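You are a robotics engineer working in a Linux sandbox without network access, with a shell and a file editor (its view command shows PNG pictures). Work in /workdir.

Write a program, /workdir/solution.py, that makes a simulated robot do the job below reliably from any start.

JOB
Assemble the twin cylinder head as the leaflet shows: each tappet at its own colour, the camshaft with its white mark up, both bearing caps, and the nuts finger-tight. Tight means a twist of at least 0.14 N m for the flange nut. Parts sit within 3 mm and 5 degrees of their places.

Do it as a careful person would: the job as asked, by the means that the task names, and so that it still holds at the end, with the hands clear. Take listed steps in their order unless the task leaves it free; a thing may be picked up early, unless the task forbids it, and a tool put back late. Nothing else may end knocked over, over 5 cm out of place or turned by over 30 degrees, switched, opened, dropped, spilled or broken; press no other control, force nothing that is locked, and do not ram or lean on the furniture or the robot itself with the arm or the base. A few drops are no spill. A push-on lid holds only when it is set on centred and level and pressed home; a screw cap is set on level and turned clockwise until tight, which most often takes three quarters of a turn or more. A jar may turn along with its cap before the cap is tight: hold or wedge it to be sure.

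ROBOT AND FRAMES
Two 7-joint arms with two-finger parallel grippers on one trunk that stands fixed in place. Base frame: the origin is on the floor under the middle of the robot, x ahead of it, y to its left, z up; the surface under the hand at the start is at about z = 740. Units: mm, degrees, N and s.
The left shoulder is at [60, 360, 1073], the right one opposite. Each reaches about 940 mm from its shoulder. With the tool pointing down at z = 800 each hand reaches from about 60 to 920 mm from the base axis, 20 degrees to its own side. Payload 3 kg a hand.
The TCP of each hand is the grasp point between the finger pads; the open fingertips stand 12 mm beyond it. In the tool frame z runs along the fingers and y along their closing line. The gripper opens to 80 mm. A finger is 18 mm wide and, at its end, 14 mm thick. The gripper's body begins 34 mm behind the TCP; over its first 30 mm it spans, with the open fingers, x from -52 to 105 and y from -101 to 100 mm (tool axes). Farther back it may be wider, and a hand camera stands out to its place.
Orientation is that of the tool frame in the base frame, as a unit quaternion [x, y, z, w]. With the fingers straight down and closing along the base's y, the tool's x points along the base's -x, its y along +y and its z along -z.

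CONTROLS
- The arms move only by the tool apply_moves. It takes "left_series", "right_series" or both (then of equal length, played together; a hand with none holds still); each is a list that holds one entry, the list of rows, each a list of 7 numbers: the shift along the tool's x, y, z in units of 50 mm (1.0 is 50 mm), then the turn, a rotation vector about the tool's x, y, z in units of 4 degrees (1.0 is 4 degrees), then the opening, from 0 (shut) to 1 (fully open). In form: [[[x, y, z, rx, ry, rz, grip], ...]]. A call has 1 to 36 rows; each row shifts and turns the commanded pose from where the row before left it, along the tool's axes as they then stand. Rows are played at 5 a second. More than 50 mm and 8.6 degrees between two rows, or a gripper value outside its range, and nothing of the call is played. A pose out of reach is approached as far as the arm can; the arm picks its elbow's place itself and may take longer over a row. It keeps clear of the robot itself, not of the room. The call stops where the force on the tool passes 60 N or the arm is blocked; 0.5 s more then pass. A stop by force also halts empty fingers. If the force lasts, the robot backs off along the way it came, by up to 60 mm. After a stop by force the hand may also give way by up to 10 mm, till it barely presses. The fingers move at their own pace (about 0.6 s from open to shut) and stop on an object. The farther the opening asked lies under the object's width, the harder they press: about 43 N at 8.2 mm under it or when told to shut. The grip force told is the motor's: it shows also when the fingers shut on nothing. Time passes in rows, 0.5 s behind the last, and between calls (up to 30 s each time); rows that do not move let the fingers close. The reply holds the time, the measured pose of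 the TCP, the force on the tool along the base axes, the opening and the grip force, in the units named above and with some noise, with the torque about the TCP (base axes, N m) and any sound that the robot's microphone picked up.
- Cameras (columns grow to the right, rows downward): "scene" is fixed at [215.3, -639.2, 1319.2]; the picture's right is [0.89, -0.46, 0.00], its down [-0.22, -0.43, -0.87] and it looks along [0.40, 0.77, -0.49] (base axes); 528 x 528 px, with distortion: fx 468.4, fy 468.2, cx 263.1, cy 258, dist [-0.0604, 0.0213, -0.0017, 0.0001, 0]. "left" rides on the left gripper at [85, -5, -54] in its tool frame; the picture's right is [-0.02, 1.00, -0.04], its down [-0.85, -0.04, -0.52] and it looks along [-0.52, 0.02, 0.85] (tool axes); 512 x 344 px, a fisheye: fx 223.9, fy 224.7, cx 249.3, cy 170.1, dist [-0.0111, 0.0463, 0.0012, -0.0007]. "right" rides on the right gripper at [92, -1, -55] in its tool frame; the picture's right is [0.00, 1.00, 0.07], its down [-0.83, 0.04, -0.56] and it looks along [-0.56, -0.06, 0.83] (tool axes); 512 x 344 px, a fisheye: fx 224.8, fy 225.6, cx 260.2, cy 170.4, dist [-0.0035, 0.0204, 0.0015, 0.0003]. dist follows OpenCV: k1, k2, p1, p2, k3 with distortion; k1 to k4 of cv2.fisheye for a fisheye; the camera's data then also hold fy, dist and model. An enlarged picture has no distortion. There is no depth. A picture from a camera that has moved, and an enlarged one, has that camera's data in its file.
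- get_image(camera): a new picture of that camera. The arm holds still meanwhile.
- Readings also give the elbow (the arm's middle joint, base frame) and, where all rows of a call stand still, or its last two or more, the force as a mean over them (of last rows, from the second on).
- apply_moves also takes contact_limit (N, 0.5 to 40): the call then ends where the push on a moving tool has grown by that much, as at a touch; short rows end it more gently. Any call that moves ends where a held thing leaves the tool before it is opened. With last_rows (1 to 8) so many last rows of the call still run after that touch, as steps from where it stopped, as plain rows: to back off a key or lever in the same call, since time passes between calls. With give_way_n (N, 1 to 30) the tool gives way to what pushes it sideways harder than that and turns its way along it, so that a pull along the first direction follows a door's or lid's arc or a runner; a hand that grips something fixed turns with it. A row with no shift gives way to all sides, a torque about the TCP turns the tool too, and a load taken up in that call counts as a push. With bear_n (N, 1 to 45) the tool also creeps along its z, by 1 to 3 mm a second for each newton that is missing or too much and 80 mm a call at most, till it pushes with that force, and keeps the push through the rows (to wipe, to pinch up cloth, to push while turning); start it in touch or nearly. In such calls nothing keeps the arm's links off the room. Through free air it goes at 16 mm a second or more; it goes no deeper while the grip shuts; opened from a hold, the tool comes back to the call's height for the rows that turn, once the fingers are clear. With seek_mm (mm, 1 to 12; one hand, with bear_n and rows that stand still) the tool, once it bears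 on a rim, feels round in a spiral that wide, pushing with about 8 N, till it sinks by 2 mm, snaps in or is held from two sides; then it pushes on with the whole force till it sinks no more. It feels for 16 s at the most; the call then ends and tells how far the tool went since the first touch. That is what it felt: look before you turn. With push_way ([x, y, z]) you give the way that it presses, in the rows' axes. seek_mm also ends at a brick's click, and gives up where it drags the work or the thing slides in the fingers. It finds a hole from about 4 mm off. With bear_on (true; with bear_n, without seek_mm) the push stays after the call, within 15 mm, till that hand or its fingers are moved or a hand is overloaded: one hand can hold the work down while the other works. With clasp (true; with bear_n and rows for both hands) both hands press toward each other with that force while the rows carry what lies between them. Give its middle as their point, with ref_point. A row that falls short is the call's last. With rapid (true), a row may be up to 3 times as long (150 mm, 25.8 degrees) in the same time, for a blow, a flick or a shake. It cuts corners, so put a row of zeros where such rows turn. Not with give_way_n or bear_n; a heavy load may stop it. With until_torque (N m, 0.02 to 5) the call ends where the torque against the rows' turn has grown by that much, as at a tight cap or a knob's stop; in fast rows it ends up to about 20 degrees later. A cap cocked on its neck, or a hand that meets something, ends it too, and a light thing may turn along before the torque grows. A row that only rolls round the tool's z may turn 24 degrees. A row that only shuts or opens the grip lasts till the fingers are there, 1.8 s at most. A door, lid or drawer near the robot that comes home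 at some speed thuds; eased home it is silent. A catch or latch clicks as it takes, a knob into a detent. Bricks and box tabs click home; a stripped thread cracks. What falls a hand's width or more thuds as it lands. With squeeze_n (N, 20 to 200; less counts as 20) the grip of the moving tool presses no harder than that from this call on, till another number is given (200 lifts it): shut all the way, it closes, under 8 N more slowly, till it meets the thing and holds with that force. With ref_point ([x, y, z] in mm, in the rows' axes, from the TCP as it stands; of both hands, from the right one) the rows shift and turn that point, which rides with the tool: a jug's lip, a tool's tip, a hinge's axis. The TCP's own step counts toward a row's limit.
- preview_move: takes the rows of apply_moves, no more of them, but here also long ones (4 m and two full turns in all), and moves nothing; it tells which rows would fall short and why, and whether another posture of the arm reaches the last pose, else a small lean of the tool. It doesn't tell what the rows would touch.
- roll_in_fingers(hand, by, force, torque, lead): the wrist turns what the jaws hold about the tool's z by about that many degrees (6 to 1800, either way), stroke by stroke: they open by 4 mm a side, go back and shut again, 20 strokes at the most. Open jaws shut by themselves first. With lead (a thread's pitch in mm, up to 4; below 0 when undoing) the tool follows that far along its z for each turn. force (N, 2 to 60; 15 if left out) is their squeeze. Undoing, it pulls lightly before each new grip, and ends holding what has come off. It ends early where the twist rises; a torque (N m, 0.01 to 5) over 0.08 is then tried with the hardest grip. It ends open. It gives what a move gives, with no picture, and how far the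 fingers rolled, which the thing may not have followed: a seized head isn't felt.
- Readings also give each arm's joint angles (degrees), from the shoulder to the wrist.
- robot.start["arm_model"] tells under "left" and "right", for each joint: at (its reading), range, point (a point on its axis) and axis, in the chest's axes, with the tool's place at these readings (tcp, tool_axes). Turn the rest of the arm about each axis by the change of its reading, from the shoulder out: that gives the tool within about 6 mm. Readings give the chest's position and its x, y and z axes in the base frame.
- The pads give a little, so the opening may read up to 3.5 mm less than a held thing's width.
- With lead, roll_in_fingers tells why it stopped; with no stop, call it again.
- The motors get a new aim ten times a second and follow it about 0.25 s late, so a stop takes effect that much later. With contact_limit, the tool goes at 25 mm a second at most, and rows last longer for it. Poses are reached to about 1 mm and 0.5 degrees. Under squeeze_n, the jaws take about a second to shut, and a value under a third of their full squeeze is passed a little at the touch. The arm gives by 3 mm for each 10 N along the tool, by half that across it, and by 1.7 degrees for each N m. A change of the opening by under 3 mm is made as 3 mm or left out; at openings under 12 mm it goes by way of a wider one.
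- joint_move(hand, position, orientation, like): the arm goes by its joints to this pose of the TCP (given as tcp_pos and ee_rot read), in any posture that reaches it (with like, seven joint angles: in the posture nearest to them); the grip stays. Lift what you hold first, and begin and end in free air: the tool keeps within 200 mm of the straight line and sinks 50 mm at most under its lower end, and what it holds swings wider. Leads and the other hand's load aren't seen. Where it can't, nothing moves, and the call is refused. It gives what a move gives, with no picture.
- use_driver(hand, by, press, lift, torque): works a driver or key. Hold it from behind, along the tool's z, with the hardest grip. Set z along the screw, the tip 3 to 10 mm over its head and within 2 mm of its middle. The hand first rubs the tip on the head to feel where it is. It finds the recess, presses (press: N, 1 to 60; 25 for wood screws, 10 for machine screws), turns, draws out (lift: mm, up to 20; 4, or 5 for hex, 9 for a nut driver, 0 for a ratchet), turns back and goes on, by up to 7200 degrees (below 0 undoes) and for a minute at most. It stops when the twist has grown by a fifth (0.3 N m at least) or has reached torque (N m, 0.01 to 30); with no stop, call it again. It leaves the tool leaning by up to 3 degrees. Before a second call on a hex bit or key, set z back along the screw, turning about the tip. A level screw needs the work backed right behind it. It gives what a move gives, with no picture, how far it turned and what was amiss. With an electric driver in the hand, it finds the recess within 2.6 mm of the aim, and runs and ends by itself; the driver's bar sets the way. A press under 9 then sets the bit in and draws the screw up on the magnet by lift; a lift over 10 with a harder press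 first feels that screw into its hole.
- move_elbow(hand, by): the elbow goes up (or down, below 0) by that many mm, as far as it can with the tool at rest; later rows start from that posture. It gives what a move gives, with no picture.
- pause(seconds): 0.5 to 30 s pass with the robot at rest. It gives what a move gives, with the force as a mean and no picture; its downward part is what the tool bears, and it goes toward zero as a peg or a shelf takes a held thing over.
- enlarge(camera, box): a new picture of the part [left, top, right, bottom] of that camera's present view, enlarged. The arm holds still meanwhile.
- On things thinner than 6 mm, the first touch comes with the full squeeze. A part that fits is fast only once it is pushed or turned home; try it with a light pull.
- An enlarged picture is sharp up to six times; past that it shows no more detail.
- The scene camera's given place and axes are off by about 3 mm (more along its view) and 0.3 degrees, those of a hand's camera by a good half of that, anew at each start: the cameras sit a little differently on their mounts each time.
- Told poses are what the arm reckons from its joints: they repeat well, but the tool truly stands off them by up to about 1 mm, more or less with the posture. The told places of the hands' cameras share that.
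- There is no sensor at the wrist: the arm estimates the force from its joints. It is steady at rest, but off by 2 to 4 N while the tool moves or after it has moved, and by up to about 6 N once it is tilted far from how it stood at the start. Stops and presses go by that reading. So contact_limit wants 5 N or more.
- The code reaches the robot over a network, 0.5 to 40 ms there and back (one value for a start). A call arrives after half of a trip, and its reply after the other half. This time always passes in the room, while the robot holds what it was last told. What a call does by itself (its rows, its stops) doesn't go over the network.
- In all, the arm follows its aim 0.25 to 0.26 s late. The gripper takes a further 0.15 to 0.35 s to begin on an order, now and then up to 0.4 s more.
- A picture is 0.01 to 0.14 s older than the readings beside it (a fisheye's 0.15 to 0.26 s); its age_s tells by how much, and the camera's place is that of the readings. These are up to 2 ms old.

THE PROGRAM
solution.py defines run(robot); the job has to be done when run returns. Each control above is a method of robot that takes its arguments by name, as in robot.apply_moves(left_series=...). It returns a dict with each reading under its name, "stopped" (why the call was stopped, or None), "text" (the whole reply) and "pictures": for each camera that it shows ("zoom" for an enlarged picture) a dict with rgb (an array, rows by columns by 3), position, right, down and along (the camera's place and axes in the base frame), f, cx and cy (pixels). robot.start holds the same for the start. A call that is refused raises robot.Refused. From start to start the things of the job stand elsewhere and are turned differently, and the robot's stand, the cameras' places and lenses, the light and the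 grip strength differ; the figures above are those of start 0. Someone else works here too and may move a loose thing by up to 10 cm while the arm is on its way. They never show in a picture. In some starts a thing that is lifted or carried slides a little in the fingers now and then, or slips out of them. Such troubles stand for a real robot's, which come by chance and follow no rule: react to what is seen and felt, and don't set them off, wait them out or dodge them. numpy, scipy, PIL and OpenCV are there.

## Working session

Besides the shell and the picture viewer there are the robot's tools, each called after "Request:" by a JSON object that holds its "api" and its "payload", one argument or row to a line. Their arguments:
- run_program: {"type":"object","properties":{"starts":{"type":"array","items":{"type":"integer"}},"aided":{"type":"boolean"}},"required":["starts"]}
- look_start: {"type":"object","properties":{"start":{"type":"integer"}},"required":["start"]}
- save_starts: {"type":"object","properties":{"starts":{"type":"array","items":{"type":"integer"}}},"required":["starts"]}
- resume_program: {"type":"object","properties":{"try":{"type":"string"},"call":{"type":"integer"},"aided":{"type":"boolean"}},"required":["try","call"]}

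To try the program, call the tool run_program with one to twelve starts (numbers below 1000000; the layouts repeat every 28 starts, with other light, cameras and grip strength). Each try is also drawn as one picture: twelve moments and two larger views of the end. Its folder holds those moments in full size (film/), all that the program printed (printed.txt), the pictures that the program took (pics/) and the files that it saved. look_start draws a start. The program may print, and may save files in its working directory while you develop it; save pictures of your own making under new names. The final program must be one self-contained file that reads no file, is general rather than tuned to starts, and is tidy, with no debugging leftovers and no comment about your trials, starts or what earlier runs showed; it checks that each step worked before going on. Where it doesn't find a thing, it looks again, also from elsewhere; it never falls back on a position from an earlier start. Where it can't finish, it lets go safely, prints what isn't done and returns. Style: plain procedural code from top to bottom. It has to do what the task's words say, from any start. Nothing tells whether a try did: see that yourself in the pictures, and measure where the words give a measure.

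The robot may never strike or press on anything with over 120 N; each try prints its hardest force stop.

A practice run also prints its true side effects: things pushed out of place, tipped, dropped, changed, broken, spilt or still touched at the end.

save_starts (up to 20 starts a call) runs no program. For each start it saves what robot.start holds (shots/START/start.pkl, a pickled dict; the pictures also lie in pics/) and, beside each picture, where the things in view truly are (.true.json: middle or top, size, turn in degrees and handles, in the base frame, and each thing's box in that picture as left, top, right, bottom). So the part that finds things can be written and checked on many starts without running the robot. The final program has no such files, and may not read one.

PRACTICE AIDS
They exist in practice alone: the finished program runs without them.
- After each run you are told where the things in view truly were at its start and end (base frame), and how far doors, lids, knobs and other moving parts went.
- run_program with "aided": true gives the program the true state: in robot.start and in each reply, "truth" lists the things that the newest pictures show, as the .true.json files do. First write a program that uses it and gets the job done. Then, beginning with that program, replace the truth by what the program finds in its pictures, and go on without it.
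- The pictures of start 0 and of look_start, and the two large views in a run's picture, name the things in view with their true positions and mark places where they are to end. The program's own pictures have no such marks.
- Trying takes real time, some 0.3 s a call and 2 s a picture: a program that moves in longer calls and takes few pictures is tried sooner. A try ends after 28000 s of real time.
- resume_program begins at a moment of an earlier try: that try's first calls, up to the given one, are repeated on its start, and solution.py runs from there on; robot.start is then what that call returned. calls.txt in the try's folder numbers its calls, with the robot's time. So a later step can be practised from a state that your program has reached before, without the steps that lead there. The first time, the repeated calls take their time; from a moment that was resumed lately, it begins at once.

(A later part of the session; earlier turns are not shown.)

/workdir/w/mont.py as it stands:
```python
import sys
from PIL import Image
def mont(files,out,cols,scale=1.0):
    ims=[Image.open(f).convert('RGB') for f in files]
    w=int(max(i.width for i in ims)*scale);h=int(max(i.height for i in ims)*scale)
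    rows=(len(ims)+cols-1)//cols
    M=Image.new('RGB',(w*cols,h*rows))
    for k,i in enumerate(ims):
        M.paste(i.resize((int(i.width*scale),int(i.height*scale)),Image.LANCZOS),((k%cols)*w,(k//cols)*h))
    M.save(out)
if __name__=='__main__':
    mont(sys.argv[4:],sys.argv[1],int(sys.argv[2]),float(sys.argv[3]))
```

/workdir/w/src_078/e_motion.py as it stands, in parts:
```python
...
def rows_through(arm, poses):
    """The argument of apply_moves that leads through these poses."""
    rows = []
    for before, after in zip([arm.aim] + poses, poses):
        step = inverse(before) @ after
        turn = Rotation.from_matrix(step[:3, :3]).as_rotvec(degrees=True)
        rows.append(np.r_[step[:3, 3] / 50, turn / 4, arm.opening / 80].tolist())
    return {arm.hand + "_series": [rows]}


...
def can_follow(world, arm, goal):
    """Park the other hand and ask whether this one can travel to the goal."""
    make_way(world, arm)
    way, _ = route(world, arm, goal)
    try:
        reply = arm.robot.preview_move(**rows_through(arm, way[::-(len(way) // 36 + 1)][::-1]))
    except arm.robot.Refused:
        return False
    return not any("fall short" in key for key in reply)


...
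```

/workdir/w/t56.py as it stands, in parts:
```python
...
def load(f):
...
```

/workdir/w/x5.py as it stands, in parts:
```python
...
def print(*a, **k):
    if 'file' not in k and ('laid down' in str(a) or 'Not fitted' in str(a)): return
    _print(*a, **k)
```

Request:
{"api": "run_program", "payload": {
  "starts": [524,552,507,508,509,510,511,512,513,514,515,516]
}}

```text
start 524: the program ran to its end; ended at 1475 s after 568 calls; force stops 0; side effects: none; picture: runs/078_start524/film.png
truly, at the start (base frame, mm): red tappet middle [484.0, 466.0, 749.0], turned 44.0 degrees; yellow tappet middle [599.0, 623.0, 749.0], turned 161.0 degrees; green tappet middle [591.0, 486.0, 749.0], turned 67.0 degrees; blue tappet middle [476.0, 397.0, 749.0], turned -35.0 degrees; camshaft middle [544.0, 202.0, 770.0], turned -85.0 degrees; bearing cap middle [682.0, -61.0, 744.0], turned -59.0 degrees; bearing cap middle [881.0, -159.0, 744.0], turned 11.0 degrees; flange nut middle [583.0, -74.0, 742.0], turned 97.0 degrees; flange nut middle [519.0, -152.0, 742.0], turned 134.0 degrees; flange nut middle [568.0, 38.0, 742.0], turned -103.0 degrees; flange nut middle [552.0, -49.0, 742.0], turned -176.0 degrees
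truly, at the end (base frame, mm): red tappet middle [719.0, 267.0, 832.0], turned 93.0 degrees; yellow tappet middle [722.0, 225.0, 832.0], turned 165.0 degrees; green tappet middle [727.0, 182.0, 832.0], turned 71.0 degrees; blue tappet middle [730.0, 140.0, 832.0], turned -29.0 degrees; camshaft middle [723.0, 219.0, 861.0], turned -85.0 degrees; bearing cap middle [716.0, 305.0, 871.0], turned -86.0 degrees; bearing cap middle [733.0, 103.0, 871.0], turned 95.0 degrees; flange nut middle [763.0, 105.0, 888.0], turned 162.0 degrees; flange nut middle [686.0, 302.0, 888.0], turned -152.0 degrees; flange nut middle [704.0, 100.0, 888.0], turned -35.0 degrees; flange nut middle [745.0, 308.0, 888.0], turned -106.0 degrees
A cap does not show where it was seen before.
The cylinder head is assembled.

start 552: the program ran to its end; ended at 2892 s after 1065 calls; force stops 0; side effects: none; picture: runs/078_start552/film.png
truly, at the start (base frame, mm): red tappet middle [484.0, 466.0, 749.0], turned 44.0 degrees; yellow tappet middle [599.0, 623.0, 749.0], turned 161.0 degrees; green tappet middle [591.0, 486.0, 749.0], turned 67.0 degrees; blue tappet middle [476.0, 397.0, 749.0], turned -35.0 degrees; camshaft middle [544.0, 202.0, 770.0], turned -85.0 degrees; bearing cap middle [682.0, -61.0, 744.0], turned -59.0 degrees; bearing cap middle [881.0, -159.0, 744.0], turned 11.0 degrees; flange nut middle [583.0, -74.0, 742.0], turned 97.0 degrees; flange nut middle [519.0, -152.0, 742.0], turned 134.0 degrees; flange nut middle [568.0, 38.0, 742.0], turned -103.0 degrees; flange nut middle [552.0, -49.0, 742.0], turned -176.0 degrees
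truly, at the end (base frame, mm): red tappet middle [719.0, 267.0, 832.0], turned -43.0 degrees; yellow tappet middle [723.0, 225.0, 832.0], turned 174.0 degrees; green tappet middle [727.0, 182.0, 832.0], turned 70.0 degrees; blue tappet middle [731.0, 140.0, 832.0], turned -29.0 degrees; camshaft middle [723.0, 219.0, 861.0], turned -85.0 degrees; bearing cap middle [716.0, 305.0, 871.0], turned -84.0 degrees; bearing cap middle [957.0, -100.0, 744.0], turned 8.0 degrees; flange nut middle [583.0, -74.0, 742.0], turned 97.0 degrees; flange nut middle [519.0, -152.0, 742.0], turned 134.0 degrees; flange nut middle [568.0, 38.0, 742.0], turned -103.0 degrees; flange nut middle [552.0, -49.0, 742.0], turned -176.0 degrees
A cap does not show where it was seen before.
A cap does not show where it was seen before.
A cap does not show where it was seen before.
A cap does not show where it was seen before.
A cap does not show where it was seen before.
A cap does not show where it was seen before.
A cap does not show where it was seen before.
Stopped: a cap is nowhere to be seen or cannot be gripped where it lies
Not fitted: cap, nut, nut, nut, nut

start 507: the program ran to its end; ended at 1393 s after 545 calls; force stops 0; side effects: none; picture: runs/078_start507/film.png
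truly, at the start (base frame, mm): red tappet middle [534.0, 418.0, 759.0], turned 35.0 degrees; yellow tappet middle [618.0, 474.0, 759.0], turned 137.0 degrees; green tappet middle [634.0, 417.0, 759.0], turned 78.0 degrees; blue tappet middle [593.0, 548.0, 759.0], turned 109.0 degrees; camshaft middle [550.0, 166.0, 777.0], turned -90.0 degrees; bearing cap middle [697.0, -41.0, 755.0], turned -74.0 degrees; bearing cap middle [571.0, -40.0, 755.0], turned -158.0 degrees; flange nut middle [705.0, -123.0, 753.0], turned -14.0 degrees; flange nut middle [621.0, -178.0, 753.0], turned 26.0 degrees; flange nut middle [619.0, -48.0, 753.0], turned 49.0 degrees; flange nut middle [745.0, -159.0, 753.0], turned 112.0 degrees
truly, at the end (base frame, mm): red tappet middle [729.0, 210.0, 831.0], turned -53.0 degrees; yellow tappet middle [730.0, 173.0, 831.0], turned 137.0 degrees; green tappet middle [730.0, 136.0, 831.0], turned 78.0 degrees; blue tappet middle [730.0, 99.0, 831.0], turned 112.0 degrees; camshaft middle [730.0, 168.0, 856.0], turned -90.0 degrees; bearing cap middle [731.0, 67.0, 865.0], turned -90.0 degrees; bearing cap middle [729.0, 243.0, 865.0], turned -91.0 degrees; flange nut middle [757.0, 67.0, 880.0], turned 51.0 degrees; flange nut middle [703.0, 243.0, 880.0], turned -162.0 degrees; flange nut middle [755.0, 243.0, 880.0], turned -147.0 degrees; flange nut middle [705.0, 67.0, 880.0], turned -86.0 degrees
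The cylinder head is assembled.

start 508: the program ran to its end; ended at 1445 s after 544 calls; force stops 0; side effects: none; picture: runs/078_start508/film.png
truly, at the start (base frame, mm): red tappet middle [446.0, 315.0, 748.0], turned -48.0 degrees; yellow tappet middle [399.0, 47.0, 748.0], turned 114.0 degrees; green tappet middle [511.0, 170.0, 748.0], turned -72.0 degrees; blue tappet middle [440.0, 173.0, 748.0], turned 15.0 degrees; camshaft middle [338.0, -19.0, 769.0], turned -95.0 degrees; bearing cap middle [648.0, -156.0, 744.0], turned -168.0 degrees; bearing cap middle [578.0, -307.0, 744.0], turned 167.0 degrees; flange nut middle [412.0, -253.0, 742.0], turned 57.0 degrees; flange nut middle [430.0, -299.0, 742.0], turned 140.0 degrees; flange nut middle [331.0, -304.0, 742.0], turned 34.0 degrees; flange nut middle [482.0, -328.0, 742.0], turned 178.0 degrees; leaflet middle [808.0, -228.0, 869.0], turned -102.0 degrees
truly, at the end (base frame, mm): red tappet middle [521.0, 13.0, 828.0], turned -141.0 degrees; yellow tappet middle [518.0, -28.0, 828.0], turned 95.0 degrees; green tappet middle [515.0, -69.0, 828.0], turned -78.0 degrees; blue tappet middle [511.0, -110.0, 828.0], turned -35.0 degrees; camshaft middle [518.0, -34.0, 856.0], turned -95.0 degrees; bearing cap middle [509.0, -145.0, 865.0], turned -96.0 degrees; bearing cap middle [524.0, 48.0, 865.0], turned 85.0 degrees; flange nut middle [537.0, -148.0, 882.0], turned 91.0 degrees; flange nut middle [496.0, 50.0, 882.0], turned 179.0 degrees; flange nut middle [480.0, -143.0, 882.0], turned 76.0 degrees; flange nut middle [553.0, 46.0, 882.0], turned -148.0 degrees
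The cylinder head is assembled.

start 509: the program ran to its end; ended at 1480 s after 567 calls; force stops 0; side effects: none; picture: runs/078_start509/film.png
truly, at the start (base frame, mm): red tappet middle [500.0, 197.0, 745.0], turned -166.0 degrees; yellow tappet middle [624.0, 120.0, 745.0], turned -79.0 degrees; green tappet middle [570.0, 198.0, 745.0], turned 159.0 degrees; blue tappet middle [379.0, 214.0, 745.0], turned 101.0 degrees; camshaft middle [399.0, -58.0, 767.0], turned -97.0 degrees; bearing cap middle [574.0, -330.0, 741.0], turned 150.0 degrees; bearing cap middle [495.0, -452.0, 741.0], turned -35.0 degrees; flange nut middle [433.0, -193.0, 739.0], turned 155.0 degrees; flange nut middle [309.0, -325.0, 739.0], turned 114.0 degrees; flange nut middle [330.0, -246.0, 739.0], turned -23.0 degrees; flange nut middle [379.0, -264.0, 739.0], turned 177.0 degrees
truly, at the end (base frame, mm): red tappet middle [583.0, -32.0, 828.0], turned -83.0 degrees; yellow tappet middle [579.0, -73.0, 828.0], turned -71.0 degrees; green tappet middle [574.0, -116.0, 828.0], turned 150.0 degrees; blue tappet middle [568.0, -158.0, 828.0], turned -175.0 degrees; camshaft middle [578.0, -79.0, 857.0], turned -97.0 degrees; bearing cap middle [563.0, -194.0, 867.0], turned 83.0 degrees; bearing cap middle [588.0, 6.0, 867.0], turned -98.0 degrees; flange nut middle [618.0, 2.0, 884.0], turned -31.0 degrees; flange nut middle [534.0, -191.0, 884.0], turned -77.0 degrees; flange nut middle [593.0, -198.0, 884.0], turned 60.0 degrees; flange nut middle [559.0, 9.0, 884.0], turned -18.0 degrees
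The cylinder head is assembled.

start 510: the program ran to its end; ended at 1494 s after 592 calls; force stops 0; side effects: none; picture: runs/078_start510/film.png
truly, at the start (base frame, mm): red tappet middle [780.0, -272.0, 752.0], turned 90.0 degrees; yellow tappet middle [569.0, -9.0, 752.0], turned 68.0 degrees; green tappet middle [791.0, -195.0, 752.0], turned 70.0 degrees; blue tappet middle [644.0, -62.0, 752.0], turned -143.0 degrees; camshaft middle [469.0, -277.0, 772.0], turned -121.0 degrees; bearing cap middle [398.0, -475.0, 748.0], turned -78.0 degrees; bearing cap middle [469.0, -644.0, 748.0], turned -102.0 degrees; flange nut middle [297.0, -478.0, 746.0], turned -70.0 degrees; flange nut middle [291.0, -588.0, 746.0], turned -98.0 degrees; flange nut middle [544.0, -589.0, 746.0], turned 43.0 degrees; flange nut middle [469.0, -605.0, 746.0], turned -55.0 degrees
truly, at the end (base frame, mm): red tappet middle [647.0, -330.0, 830.0], turned 74.0 degrees; yellow tappet middle [627.0, -365.0, 830.0], turned 110.0 degrees; green tappet middle [606.0, -399.0, 830.0], turned 68.0 degrees; blue tappet middle [585.0, -433.0, 830.0], turned -100.0 degrees; camshaft middle [623.0, -370.0, 857.0], turned -121.0 degrees; bearing cap middle [665.0, -301.0, 866.0], turned -121.0 degrees; bearing cap middle [568.0, -463.0, 866.0], turned -121.0 degrees; flange nut middle [543.0, -449.0, 882.0], turned 151.0 degrees; flange nut middle [591.0, -478.0, 882.0], turned 122.0 degrees; flange nut middle [641.0, -286.0, 882.0], turned -89.0 degrees; flange nut middle [689.0, -315.0, 882.0], turned 166.0 degrees
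A tappet does not show where it was seen before.
A cap has slipped out of the fingers.
The cylinder head is assembled.

start 511: the program ran to its end; ended at 1454 s after 544 calls; force stops 0; side effects: none; picture: runs/078_start511/film.png
truly, at the start (base frame, mm): red tappet middle [747.0, 303.0, 744.0], turned -12.0 degrees; yellow tappet middle [664.0, 363.0, 744.0], turned -150.0 degrees; green tappet middle [587.0, 248.0, 744.0], turned 165.0 degrees; blue tappet middle [520.0, 221.0, 744.0], turned -64.0 degrees; camshaft middle [544.0, 23.0, 766.0], turned -95.0 degrees; bearing cap middle [782.0, -264.0, 740.0], turned 121.0 degrees; bearing cap middle [528.0, -358.0, 740.0], turned 116.0 degrees; flange nut middle [498.0, -235.0, 738.0], turned 77.0 degrees; flange nut middle [609.0, -405.0, 738.0], turned 87.0 degrees; flange nut middle [671.0, -278.0, 738.0], turned 99.0 degrees; flange nut middle [622.0, -340.0, 738.0], turned 107.0 degrees
truly, at the end (base frame, mm): red tappet middle [728.0, 56.0, 829.0], turned -108.0 degrees; yellow tappet middle [723.0, 12.0, 829.0], turned -154.0 degrees; green tappet middle [720.0, -31.0, 829.0], turned 165.0 degrees; blue tappet middle [716.0, -74.0, 829.0], turned -70.0 degrees; camshaft middle [723.0, 6.0, 858.0], turned -95.0 degrees; bearing cap middle [712.0, -112.0, 868.0], turned 84.0 degrees; bearing cap middle [731.0, 93.0, 868.0], turned -96.0 degrees; flange nut middle [701.0, 96.0, 885.0], turned -69.0 degrees; flange nut middle [742.0, -114.0, 885.0], turned -84.0 degrees; flange nut middle [682.0, -109.0, 885.0], turned -68.0 degrees; flange nut middle [761.0, 90.0, 885.0], turned 7.0 degrees
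The cylinder head is assembled.

start 512: the program ran to its end; ended at 1459 s after 601 calls; force stops 0; side effects: none; picture: runs/078_start512/film.png
truly, at the start (base frame, mm): red tappet middle [474.0, 258.0, 754.0], turned 104.0 degrees; yellow tappet middle [588.0, 324.0, 754.0], turned -106.0 degrees; green tappet middle [499.0, 339.0, 754.0], turned 94.0 degrees; blue tappet middle [344.0, 280.0, 754.0], turned 0.0 degrees; camshaft middle [406.0, 125.0, 773.0], turned -87.0 degrees; bearing cap middle [587.0, -67.0, 750.0], turned -21.0 degrees; bearing cap middle [588.0, -208.0, 750.0], turned -109.0 degrees; flange nut middle [364.0, -3.0, 748.0], turned 176.0 degrees; flange nut middle [566.0, -317.0, 748.0], turned 138.0 degrees; flange nut middle [466.0, -26.0, 748.0], turned -102.0 degrees; flange nut middle [420.0, -94.0, 748.0], turned -108.0 degrees; leaflet middle [833.0, 115.0, 874.0], turned -100.0 degrees
truly, at the end (base frame, mm): red tappet middle [584.0, 178.0, 830.0], turned 11.0 degrees; yellow tappet middle [586.0, 139.0, 830.0], turned -102.0 degrees; green tappet middle [588.0, 100.0, 830.0], turned 96.0 degrees; blue tappet middle [590.0, 62.0, 830.0], turned 80.0 degrees; camshaft middle [586.0, 133.0, 857.0], turned -87.0 degrees; bearing cap middle [592.0, 27.0, 866.0], turned -88.0 degrees; bearing cap middle [582.0, 213.0, 866.0], turned 92.0 degrees; flange nut middle [555.0, 211.0, 881.0], turned -122.0 degrees; flange nut middle [619.0, 29.0, 881.0], turned -163.0 degrees; flange nut middle [564.0, 26.0, 881.0], turned -46.0 degrees; flange nut middle [610.0, 214.0, 881.0], turned -46.0 degrees
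The cylinder head is assembled.

start 513: the program ran to its end; ended at 1397 s after 558 calls; force stops 0; side effects: none; picture: runs/078_start513/film.png
truly, at the start (base frame, mm): red tappet middle [656.0, 565.0, 746.0], turned 36.0 degrees; yellow tappet middle [557.0, 436.0, 746.0], turned 13.0 degrees; green tappet middle [423.0, 512.0, 746.0], turned -14.0 degrees; blue tappet middle [410.0, 453.0, 746.0], turned 158.0 degrees; camshaft middle [503.0, 235.0, 765.0], turned -77.0 degrees; bearing cap middle [609.0, 81.0, 742.0], turned 15.0 degrees; bearing cap middle [712.0, -12.0, 742.0], turned 84.0 degrees; flange nut middle [482.0, 60.0, 740.0], turned -150.0 degrees; flange nut middle [512.0, -3.0, 740.0], turned -131.0 degrees; flange nut middle [580.0, -19.0, 740.0], turned -35.0 degrees; flange nut middle [525.0, -144.0, 740.0], turned -124.0 degrees
truly, at the end (base frame, mm): red tappet middle [669.0, 318.0, 822.0], turned -101.0 degrees; yellow tappet middle [678.0, 280.0, 822.0], turned 8.0 degrees; green tappet middle [686.0, 242.0, 822.0], turned -14.0 degrees; blue tappet middle [695.0, 204.0, 822.0], turned 155.0 degrees; camshaft middle [679.0, 275.0, 848.0], turned -77.0 degrees; bearing cap middle [662.0, 351.0, 857.0], turned 102.0 degrees; bearing cap middle [702.0, 171.0, 857.0], turned 101.0 degrees; flange nut middle [635.0, 346.0, 873.0], turned 77.0 degrees; flange nut middle [688.0, 357.0, 873.0], turned 93.0 degrees; flange nut middle [675.0, 165.0, 873.0], turned -164.0 degrees; flange nut middle [729.0, 177.0, 873.0], turned 108.0 degrees
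The cylinder head is assembled.

start 514: the program ran to its end; ended at 1402 s after 539 calls; force stops 0; side effects: none; picture: runs/078_start514/film.png
truly, at the start (base frame, mm): red tappet middle [554.0, 349.0, 744.0], turned 35.0 degrees; yellow tappet middle [450.0, 335.0, 744.0], turned 22.0 degrees; green tappet middle [649.0, 387.0, 744.0], turned -120.0 degrees; blue tappet middle [485.0, 430.0, 744.0], turned -36.0 degrees; camshaft middle [550.0, 158.0, 764.0], turned -76.0 degrees; bearing cap middle [668.0, -9.0, 741.0], turned -172.0 degrees; bearing cap middle [815.0, -201.0, 741.0], turned 5.0 degrees; flange nut middle [721.0, -155.0, 739.0], turned -148.0 degrees; flange nut middle [547.0, -78.0, 739.0], turned 61.0 degrees; flange nut middle [522.0, 12.0, 739.0], turned -77.0 degrees; flange nut middle [677.0, -117.0, 739.0], turned -107.0 degrees
truly, at the end (base frame, mm): red tappet middle [714.0, 244.0, 820.0], turned 107.0 degrees; yellow tappet middle [723.0, 207.0, 820.0], turned 21.0 degrees; green tappet middle [732.0, 169.0, 820.0], turned -122.0 degrees; blue tappet middle [742.0, 132.0, 820.0], turned -37.0 degrees; camshaft middle [725.0, 201.0, 846.0], turned -76.0 degrees; bearing cap middle [706.0, 277.0, 855.0], turned -76.0 degrees; bearing cap middle [750.0, 99.0, 855.0], turned -77.0 degrees; flange nut middle [724.0, 92.0, 871.0], turned -37.0 degrees; flange nut middle [680.0, 271.0, 871.0], turned 157.0 degrees; flange nut middle [732.0, 284.0, 871.0], turned 22.0 degrees; flange nut middle [776.0, 105.0, 871.0], turned 23.0 degrees
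The cylinder head is assembled.

start 515: the program ran to its end; ended at 1407 s after 583 calls; force stops 0; side effects: none; picture: runs/078_start515/film.png
truly, at the start (base frame, mm): red tappet middle [524.0, 570.0, 747.0], turned -78.0 degrees; yellow tappet middle [467.0, 392.0, 747.0], turned 48.0 degrees; green tappet middle [391.0, 526.0, 747.0], turned -149.0 degrees; blue tappet middle [299.0, 614.0, 747.0], turned 173.0 degrees; camshaft middle [424.0, 245.0, 766.0], turned -77.0 degrees; bearing cap middle [684.0, 93.0, 743.0], turned 41.0 degrees; bearing cap middle [747.0, 4.0, 743.0], turned -27.0 degrees; flange nut middle [491.0, 32.0, 742.0], turned -33.0 degrees; flange nut middle [442.0, -23.0, 742.0], turned 64.0 degrees; flange nut middle [494.0, 162.0, 742.0], turned -95.0 degrees; flange nut middle [613.0, -12.0, 742.0], turned 63.0 degrees
truly, at the end (base frame, mm): red tappet middle [590.0, 326.0, 819.0], turned 164.0 degrees; yellow tappet middle [598.0, 289.0, 819.0], turned 44.0 degrees; green tappet middle [606.0, 253.0, 819.0], turned -151.0 degrees; blue tappet middle [614.0, 217.0, 819.0], turned 156.0 degrees; camshaft middle [599.0, 284.0, 845.0], turned -77.0 degrees; bearing cap middle [583.0, 358.0, 853.0], turned 102.0 degrees; bearing cap middle [621.0, 186.0, 853.0], turned -77.0 degrees; flange nut middle [557.0, 352.0, 868.0], turned -101.0 degrees; flange nut middle [647.0, 191.0, 868.0], turned -7.0 degrees; flange nut middle [608.0, 363.0, 868.0], turned -160.0 degrees; flange nut middle [596.0, 180.0, 868.0], turned -10.0 degrees
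A nut has slipped out of the fingers.
The cylinder head is assembled.

start 516: the program ran to its end; ended at 1475 s after 570 calls; force stops 0; side effects: none; picture: runs/078_start516/film.png
truly, at the start (base frame, mm): red tappet middle [474.0, 358.0, 759.0], turned 154.0 degrees; yellow tappet middle [400.0, 287.0, 759.0], turned 122.0 degrees; green tappet middle [443.0, 271.0, 759.0], turned -99.0 degrees; blue tappet middle [614.0, 357.0, 759.0], turned 177.0 degrees; camshaft middle [440.0, 58.0, 779.0], turned -90.0 degrees; bearing cap middle [693.0, -176.0, 755.0], turned -121.0 degrees; bearing cap middle [696.0, -244.0, 755.0], turned 70.0 degrees; flange nut middle [422.0, -154.0, 753.0], turned -61.0 degrees; flange nut middle [499.0, -136.0, 753.0], turned 98.0 degrees; flange nut middle [588.0, -245.0, 753.0], turned -53.0 degrees; flange nut middle [460.0, -213.0, 753.0], turned -67.0 degrees
truly, at the end (base frame, mm): red tappet middle [620.0, 102.0, 836.0], turned 63.0 degrees; yellow tappet middle [620.0, 63.0, 836.0], turned 123.0 degrees; green tappet middle [619.0, 23.0, 836.0], turned -102.0 degrees; blue tappet middle [619.0, -15.0, 836.0], turned 148.0 degrees; camshaft middle [620.0, 56.0, 862.0], turned -90.0 degrees; bearing cap middle [619.0, -50.0, 871.0], turned -91.0 degrees; bearing cap middle [620.0, 136.0, 871.0], turned 90.0 degrees; flange nut middle [647.0, -50.0, 887.0], turned 110.0 degrees; flange nut middle [648.0, 136.0, 887.0], turned -82.0 degrees; flange nut middle [592.0, -49.0, 887.0], turned 125.0 degrees; flange nut middle [593.0, 136.0, 887.0], turned 112.0 degrees
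The cylinder head is assembled.
```

View /workdir/runs/078_start552/film.png

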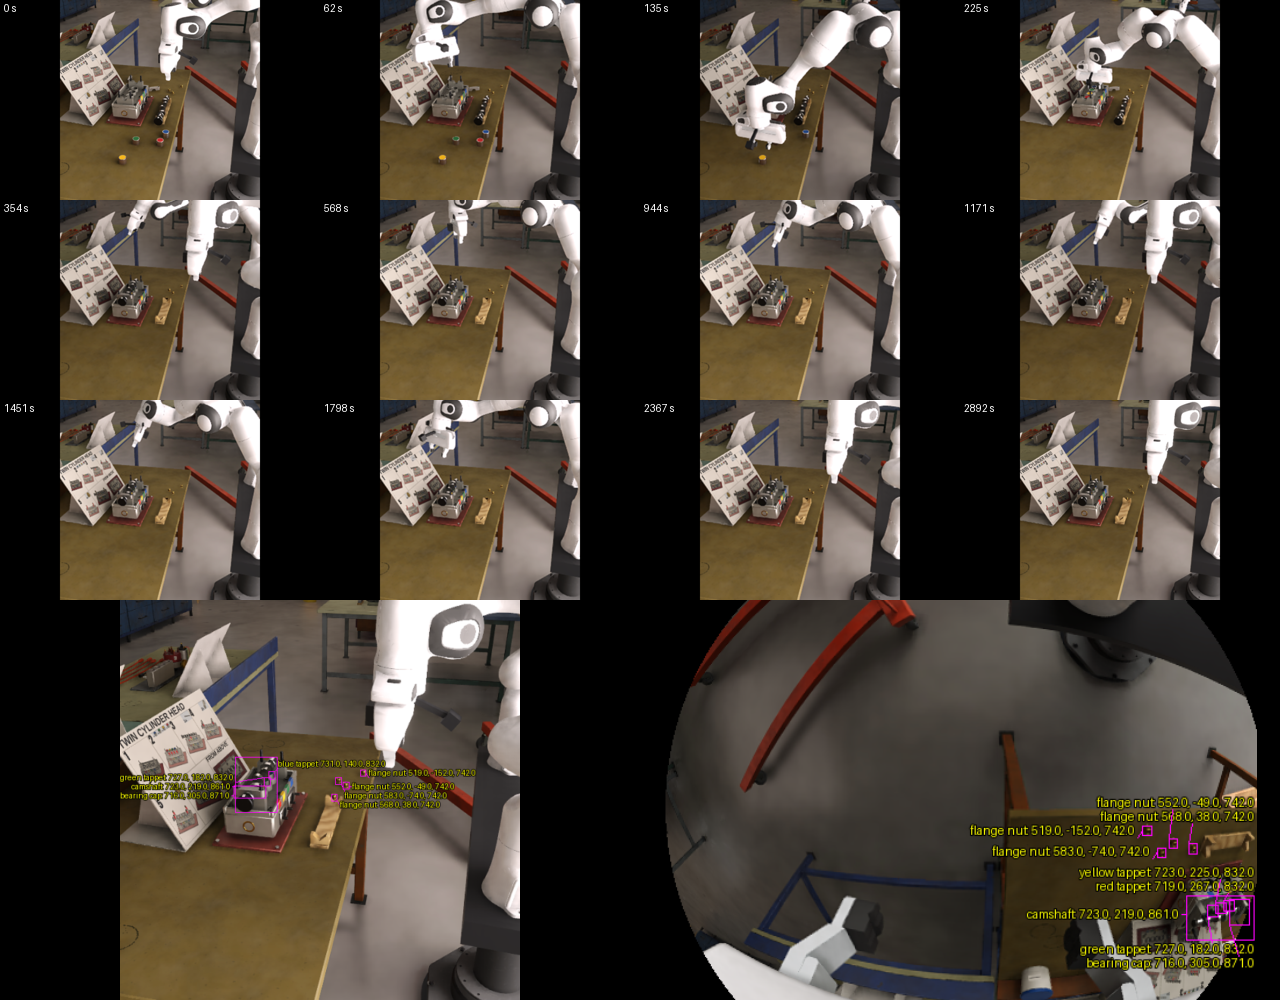

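```bash
cd /workdir; awk '$2>255 && $2<620' runs/078_start552/calls.txt | cut -c1-120 | sed 's/apply_moves/am/; s/preview_move/pv/; s/enlarge/E/; s/ s / /' | paste - - - - - - - -; sed -n 97,253p src/e_motion.py
```

```text
147 255.6 am	148 258.0 am	149 258.2 pv	150 260.6 am	151 260.6 E	152 263.6 pv	153 264.9 am	154 264.9 E
155 268.8 pv	156 273.4 am	157 273.4 E	158 275.2 pv	159 276.6 am	160 280.3 am	161 281.8 am	162 281.9 E
163 282.4 pv	164 290.3 am	165 290.4 E	166 290.6 E	167 292.0 am	168 293.0 am	169 296.8 am	170 298.4 am
171 300.7 am	172 300.8 E	173 309.0 am	174 309.2 pv	175 316.9 am	176 317.0 E	177 317.9 pv	178 321.1 am
179 321.2 E	180 321.4 E	181 323.8 pv	182 325.8 am	183 325.8 E	184 326.0 E	185 327.8 E	186 329.4 E
187 331.9 pv	188 333.2 am	189 333.2 E	190 333.4 E	191 335.2 E	192 336.9 E	193 339.4 pv	194 340.8 am
195 340.8 E	196 341.0 E	197 342.9 E	198 344.7 E	199 347.2 pv	200 349.2 am	201 349.2 E	202 349.4 E
203 351.1 E	204 352.7 E	205 354.5 E	206 356.2 E	207 357.9 E	208 359.7 E	209 361.2 E	210 363.0 E
211 364.5 E	212 374.7 am	213 375.6 am	214 381.1 am	215 382.2 move_elbow	216 382.2 E	217 385.9 am	218 385.9 E
219 393.8 am	220 395.3 am	221 396.6 move_elbow	222 396.6 E	223 399.8 am	224 399.9 E	225 402.4 am	226 402.4 E
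227 407.4 am	228 407.5 E	229 425.7 am	230 425.7 E	231 433.6 am	232 435.1 am	233 435.1 E	234 455.2 am
235 455.2 E	236 458.5 am	237 458.5 E	238 481.9 pv	239 489.8 am	240 489.8 E	241 490.8 pv	242 493.8 am
243 493.8 E	244 494.0 E	245 495.6 E	246 497.1 E	247 498.6 E	248 500.1 E	249 501.6 E	250 503.8 E
251 505.6 pv	252 507.0 am	253 507.0 E	254 507.2 E	255 508.7 E	256 510.1 E	257 511.6 E	258 516.9 am
259 517.0 E	260 520.6 am	261 520.7 E	262 528.5 am	263 530.0 am	264 530.1 E	265 533.3 am	266 533.4 E
267 535.8 am	268 535.8 E	269 540.8 am	270 540.9 E	271 559.8 am	272 559.9 E	273 567.7 am	274 569.3 am
275 569.3 E	276 590.9 am	277 590.9 E	278 594.2 am	279 594.2 E	280 617.6 pv		
def set_fingers(arm, opening):
    arm.opening = float(np.clip(opening, 0, 80))
    play(arm, [arm.aim] * 3)


def to_polar(arm, pose):
    """Azimuth, radius and height about the shoulder, and the tool's twist, pitch and roll."""
    x, y, _ = pose[:3, 3] - arm.shoulder
    azimuth = np.degrees(np.arctan2(y, x))
    yaw = np.degrees(np.arctan2(-pose[0, 1], pose[1, 1]))
    return np.array([azimuth, np.hypot(x, y), pose[2, 3], arm.twist + wrap(yaw - azimuth - arm.twist),
                     *lean_for(pose[2, :3])])


def stance(arm):
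    """The hand's present polar place, its twist counted the way that the last joint has gone."""
    polar, turned = to_polar(arm, arm.aim), arm.sense * arm.joints[6]
    polar[3] = turned + wrap(polar[3] - turned)
    return polar


def from_polar(arm, polar):
    azimuth, radius, z, twist, pitch, roll = polar
    return tool_frame(apply(frame(arm.shoulder * (1, 1, 0), azimuth), (radius, 0, z)), azimuth + twist, pitch, roll)


def lean_for(direction):
    """The pitch and roll at which this direction of the tool points up."""
    x, y, z = direction
    return np.degrees([np.arctan2(x, -z), np.arcsin(np.clip(y, -1, 1))])


def wrist_points(arm, pose):
    """The middle of the wrist, then more points inside its housing and the forearm."""
    behind = pose[:3, 3] - 207 * pose[:3, 2]
    forearm = unit(unit((behind - arm.shoulder) * (1, 1, 0)) - 0.9 * UP)
    outward = unit(forearm - pose[:3, 2] * (forearm @ pose[:3, 2]))
    axes = np.array([outward, np.cross(outward, pose[:3, 2]), forearm])
    return behind - block((88,), (0, 40, 80), (0, 60, 120)) @ axes


def strain(arm, pose):
    """0 where the arm stands at ease, 1 and more where it cannot reach."""
    x, y, _ = pose[:3, 3] - 207 * pose[:3, 2] - arm.shoulder
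    twist = wrap(np.degrees(np.arctan2(-pose[0, 1], pose[1, 1]) - np.arctan2(y, x)) - arm.twist)
    wrist = wrist_points(arm, pose)[0] - arm.shoulder
    nearest = np.linalg.norm(np.r_[wrist[:2], max(wrist[2], 0)])
    return max(0.0, 1 + (np.linalg.norm(wrist) - REACH) / 75, (290 - nearest) / 60, (abs(twist) - 110) / 42)


def sweep(arm, stops, step):
    """A smooth way through polar places, which keeps the wrist within its range."""
    poses = [from_polar(arm, stop) for stop in stops]
    rows = np.cumsum([0] + [rows_for(start, goal, step) + 1e-6 for start, goal in zip(poses, poses[1:])])
    return [from_polar(arm, [np.interp(part * rows[-1], rows, column) for column in stops.T])
            for part in eased(rows[-1])]


def known_things(world, without=None):
    """The models and poses of all that is known and not in a hand."""
    held = [arm.part for arm in world.arms] + [without]
    return world.fixtures + [(part.model, part.pose) for part in world.parts
                             if not any(part is other for other in held)]


def clearance(points, things, limit=25):
    """The least room between the points and the things, up to a limit."""
    for model, pose in things:
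        local = apply(inverse(pose), points)
        local = local[within(local, model["corners"], limit)]
        for solid in model["solids"] if len(local) else ():
            near = local[within(local, solid["corners"], max(limit, 0))]
            if len(near):
                limit = min(limit, (near @ solid["planes"][:, :3].T + solid["planes"][:, 3]).max(1).min())
    return limit


def within(points, corners, margin):
    return ((points > corners.min(0) - margin) & (points < corners.max(0) + margin)).all(1)


def room_for(world, arm, points, pose, without=None, limit=10):
    """The room that the wrist and these points of the hand have at a pose; none if they reach the table."""
    for cloud, radius in ((apply(pose, points), 0), (wrist_points(arm, pose), 62)):
        if cloud[:, 2].min() - radius < world.table + 1:
            return 0
        limit = clearance(cloud, known_things(world, without), limit + radius) - radius
    return limit


def body_of(arm, opening):
    return hand_points(arm.mount, opening)


def climb(world, arm, body, stops):
    """For each polar place in turn, the height that clears everything up to there."""
    heights = [world.table + 75]
    for stop in stops:
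        z = max(heights[-1], stop[2])
        while room_for(world, arm, body, at_height(from_polar(arm, stop), z), limit=20) < 18:
            z += 10
        heights.append(z)
    return np.array(heights[1:])


def route(world, arm, goal):
    """A low way up, over everything and down to the goal, and how many of its poses are well clear."""
    first, last = stance(arm), to_polar(arm, goal)
    stops = np.linspace(first, last, 2 + int(distance(arm.aim, goal) / 25 + np.abs(last - first)[3:].sum() / 15))
    body = body_of(arm, max(arm.gap, arm.opening))
    if arm.part:
        body = np.vstack([body, apply(arm.held, arm.part.model["edges"][:, :3])])
        stops[:, 2] = stops[:, 2].min()
    for stop in stops[1:-1]:
        stop[1] -= max(0, np.linalg.norm(wrist_points(arm, from_polar(arm, stop))[0] - arm.shoulder) - REACH)
    heights = np.minimum(climb(world, arm, body, stops), climb(world, arm, body, stops[::-1])[::-1])
    stops[:, 2] = ndimage.grey_dilation(heights, structure=-20.0 * np.maximum(abs(np.arange(-15, 16)) - 1, 0))
    step = 22 if arm.part else 38
    up = line(arm.aim, from_polar(arm, stops[0]), step) + sweep(arm, stops, step)
    down = line(up[-1], goal, step)
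    clear = list(itertools.takewhile(lambda pose: room_for(world, arm, body, pose) > 9, down))
    return up + down, len(up + clear)


def raise_elbow(arm):
    """Bring an elbow that has swung aside back up, since the forearm would pass low over things."""
    if abs(arm.joints[2]) > 35:
        note(arm, arm.robot.move_elbow(hand=arm.hand, by=300), resync=True)


def travel(world, arm, goal):
    """Follow the route to the goal, feeling the way where room is short; tells whether the hand got there."""
    way, clear = route(world, arm, goal)
    if not play(arm, way[:clear] + [way[clear - 1]]):
        return False
    raise_elbow(arm)
    return clear == len(way) or move(arm, goal, 8, contact_limit=12)


def make_way(world, arm):
    """Park every hand but this one, in a second go if the first falls short."""
    for other in world.arms * 2:
        if other is not arm and distance(other.aim, other.parking) > 30:
            travel(world, other, other.parking)


def can_follow(world, arm, goal):
    """Park the other hand and ask whether this one can travel to the goal."""
    make_way(world, arm)
    way, _ = route(world, arm, goal)
    try:
        reply = arm.robot.preview_move(**rows_through(arm, way[::-(len(way) // 36 + 1)][::-1]))
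    except arm.robot.Refused:
        return False
    return not any("fall short" in key for key in reply)
```

```bash
cd /workdir; cat > w/callpics.py <<'E'
import sys,glob,subprocess
run=sys.argv[1]; want=[int(a) for a in sys.argv[4:]]
calls=[int(l.split()[0]) for l in open(f'runs/{run}/calls.txt') if 'enlarge' in l]
pics=sorted(glob.glob(f'runs/{run}/pics/*_zoom.png'), key=lambda p:int(p.split('/')[-1].split('_')[0]))
print(len(calls),len(pics)); m=dict(zip(calls,pics))
subprocess.run(['python3','w/mont.py','w/m.png',sys.argv[2],sys.argv[3]]+[m[c] for c in want]); print([m[c] for c in want])
E
python3 w/callpics.py 078_start552 4 0.62 176 179 180 183 184 185 186 189 195 201 240 243; grep -n "REACH =" src/*.py; sed -n '/^def hand_points/,/^def /p' src/*.py
```

```text
579 579
['runs/078_start552/pics/208_zoom.png', 'runs/078_start552/pics/211_zoom.png', 'runs/078_start552/pics/212_zoom.png', 'runs/078_start552/pics/215_zoom.png', 'runs/078_start552/pics/216_zoom.png', 'runs/078_start552/pics/217_zoom.png', 'runs/078_start552/pics/218_zoom.png', 'runs/078_start552/pics/221_zoom.png', 'runs/078_start552/pics/228_zoom.png', 'runs/078_start552/pics/234_zoom.png', 'runs/078_start552/pics/279_zoom.png', 'runs/078_start552/pics/282_zoom.png']
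src/e_motion.py:3:REACH = 705  # from the shoulder to the wrist, with the elbow still a little bent
def hand_points(mount, gap):
    """Points all over the fingers, palm, wrist and camera, in the tool's frame."""
    finger = np.vstack([shell((-9, 9), (1, 15), (-5, 12), 4), shell((-10, 10), (13, 21), (-13, -13), 4),
                        shell((-10, 10), (15, 26), (-30, -21), 5)]) + (0, gap / 2, 0)
    return np.vstack([finger, finger * (1, -1, 1),
                      shell((-22, 22), (-102, 102), (-40, -34), 6),
                      shell((-26, 26), (-102, 102), (-62, -48), 7),
                      shell((-32, 32), (-104, 104), (-100, -75), 13),
                      shell((-54, -32), (-22, 22), (-86, -46), 7),
                      shell((-44, -30), (-22, 22), (-40, -40), 7),
                      apply(mount, shell((-18, 18), (-15, 15), (-15, 15), 7)) + (2, 0, -13),
                      shell((35, 75), (-15, 15), (-125, -80), 15),
                      lathe([(46, -105), (50, -130), (65, -155), (70, -200), (70, -260)], count=24)])


# ---------------------------------------------------------------- pictures and edges


def make_view(shot, gains=1.0):
```

View /workdir/w/m.png

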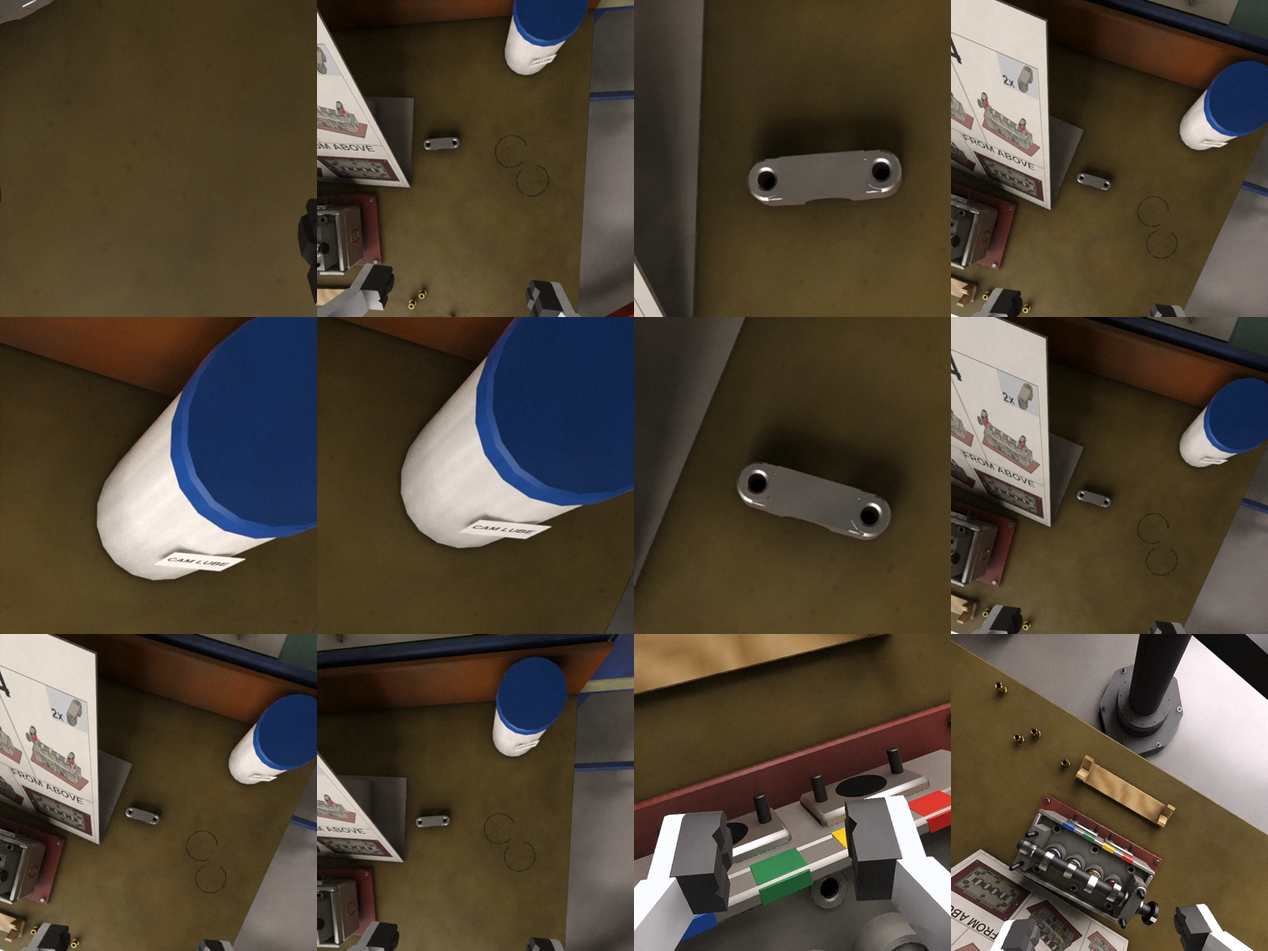

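```bash
cd /workdir; python3 - <<'E'
import json, numpy as np
c=np.array([957,-100,754.]); ax=np.array([np.sin(np.radians(8)),-np.cos(np.radians(8)),0])
for s in ((60,-360,1073),(60,360,1073)):
    print('shoulder',s,'to middle %.0f'%np.linalg.norm(c-s),'to nearest edge %.0f'%(min(np.linalg.norm(c+k*30*ax-s) for k in (-1,1))-10))
d=json.load(open('w/ends.json'))
d.update({
'078_start524':[[723,219,861],-85,[716,305],[733,103]],
'078_start507':[[730,168,856],-90,[731,67],[729,243]],
'078_start508':[[518,-34,856],-95,[509,-145],[524,48]],
'078_start509':[[578,-79,857],-97,[563,-194],[588,6]],
'078_start510':[[623,-370,857],-121,[665,-301],[568,-463]],
'078_start511':[[723,6,858],-95,[712,-112],[731,93]],
'078_start512':[[586,133,857],-87,[592,27],[582,213]],
'078_start513':[[679,275,848],-77,[662,351],[702,171]],
'078_start514':[[725,201,846],-76,[706,277],[750,99]],
'078_start515':[[599,284,845],-77,[583,358],[621,186]],
'078_start516':[[620,56,862],-90,[619,-50],[620,136]]})
json.dump(d,open('w/ends.json','w'))
E
python3 w/endcheck.py 078
```

```text
shoulder (60, -360, 1073) to middle 987 to nearest edge 973
shoulder (60, 360, 1073) to middle 1057 to nearest edge 1031
078_start524 fit roll 0.9 mark alone 0.0 score 0.45
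078_start507 fit roll -0.4 mark alone 0.0 score 0.41
078_start508 fit roll 0.6 mark alone 0.0 score 0.45
078_start509 fit roll 0.6 mark alone 0.0 score 0.44
078_start510 fit roll 0.4 mark alone -1.0 score 0.45
078_start511 fit roll 1.0 mark alone 1.0 score 0.41
078_start512 fit roll -0.2 mark alone 0.0 score 0.36
078_start513 fit roll -0.1 mark alone -2.0 score 0.47
078_start514 fit roll -0.1 mark alone -2.0 score 0.47
078_start515 fit roll 0.7 mark alone 1.0 score 0.41
078_start516 fit roll 0.3 mark alone 1.0 score 0.37
```

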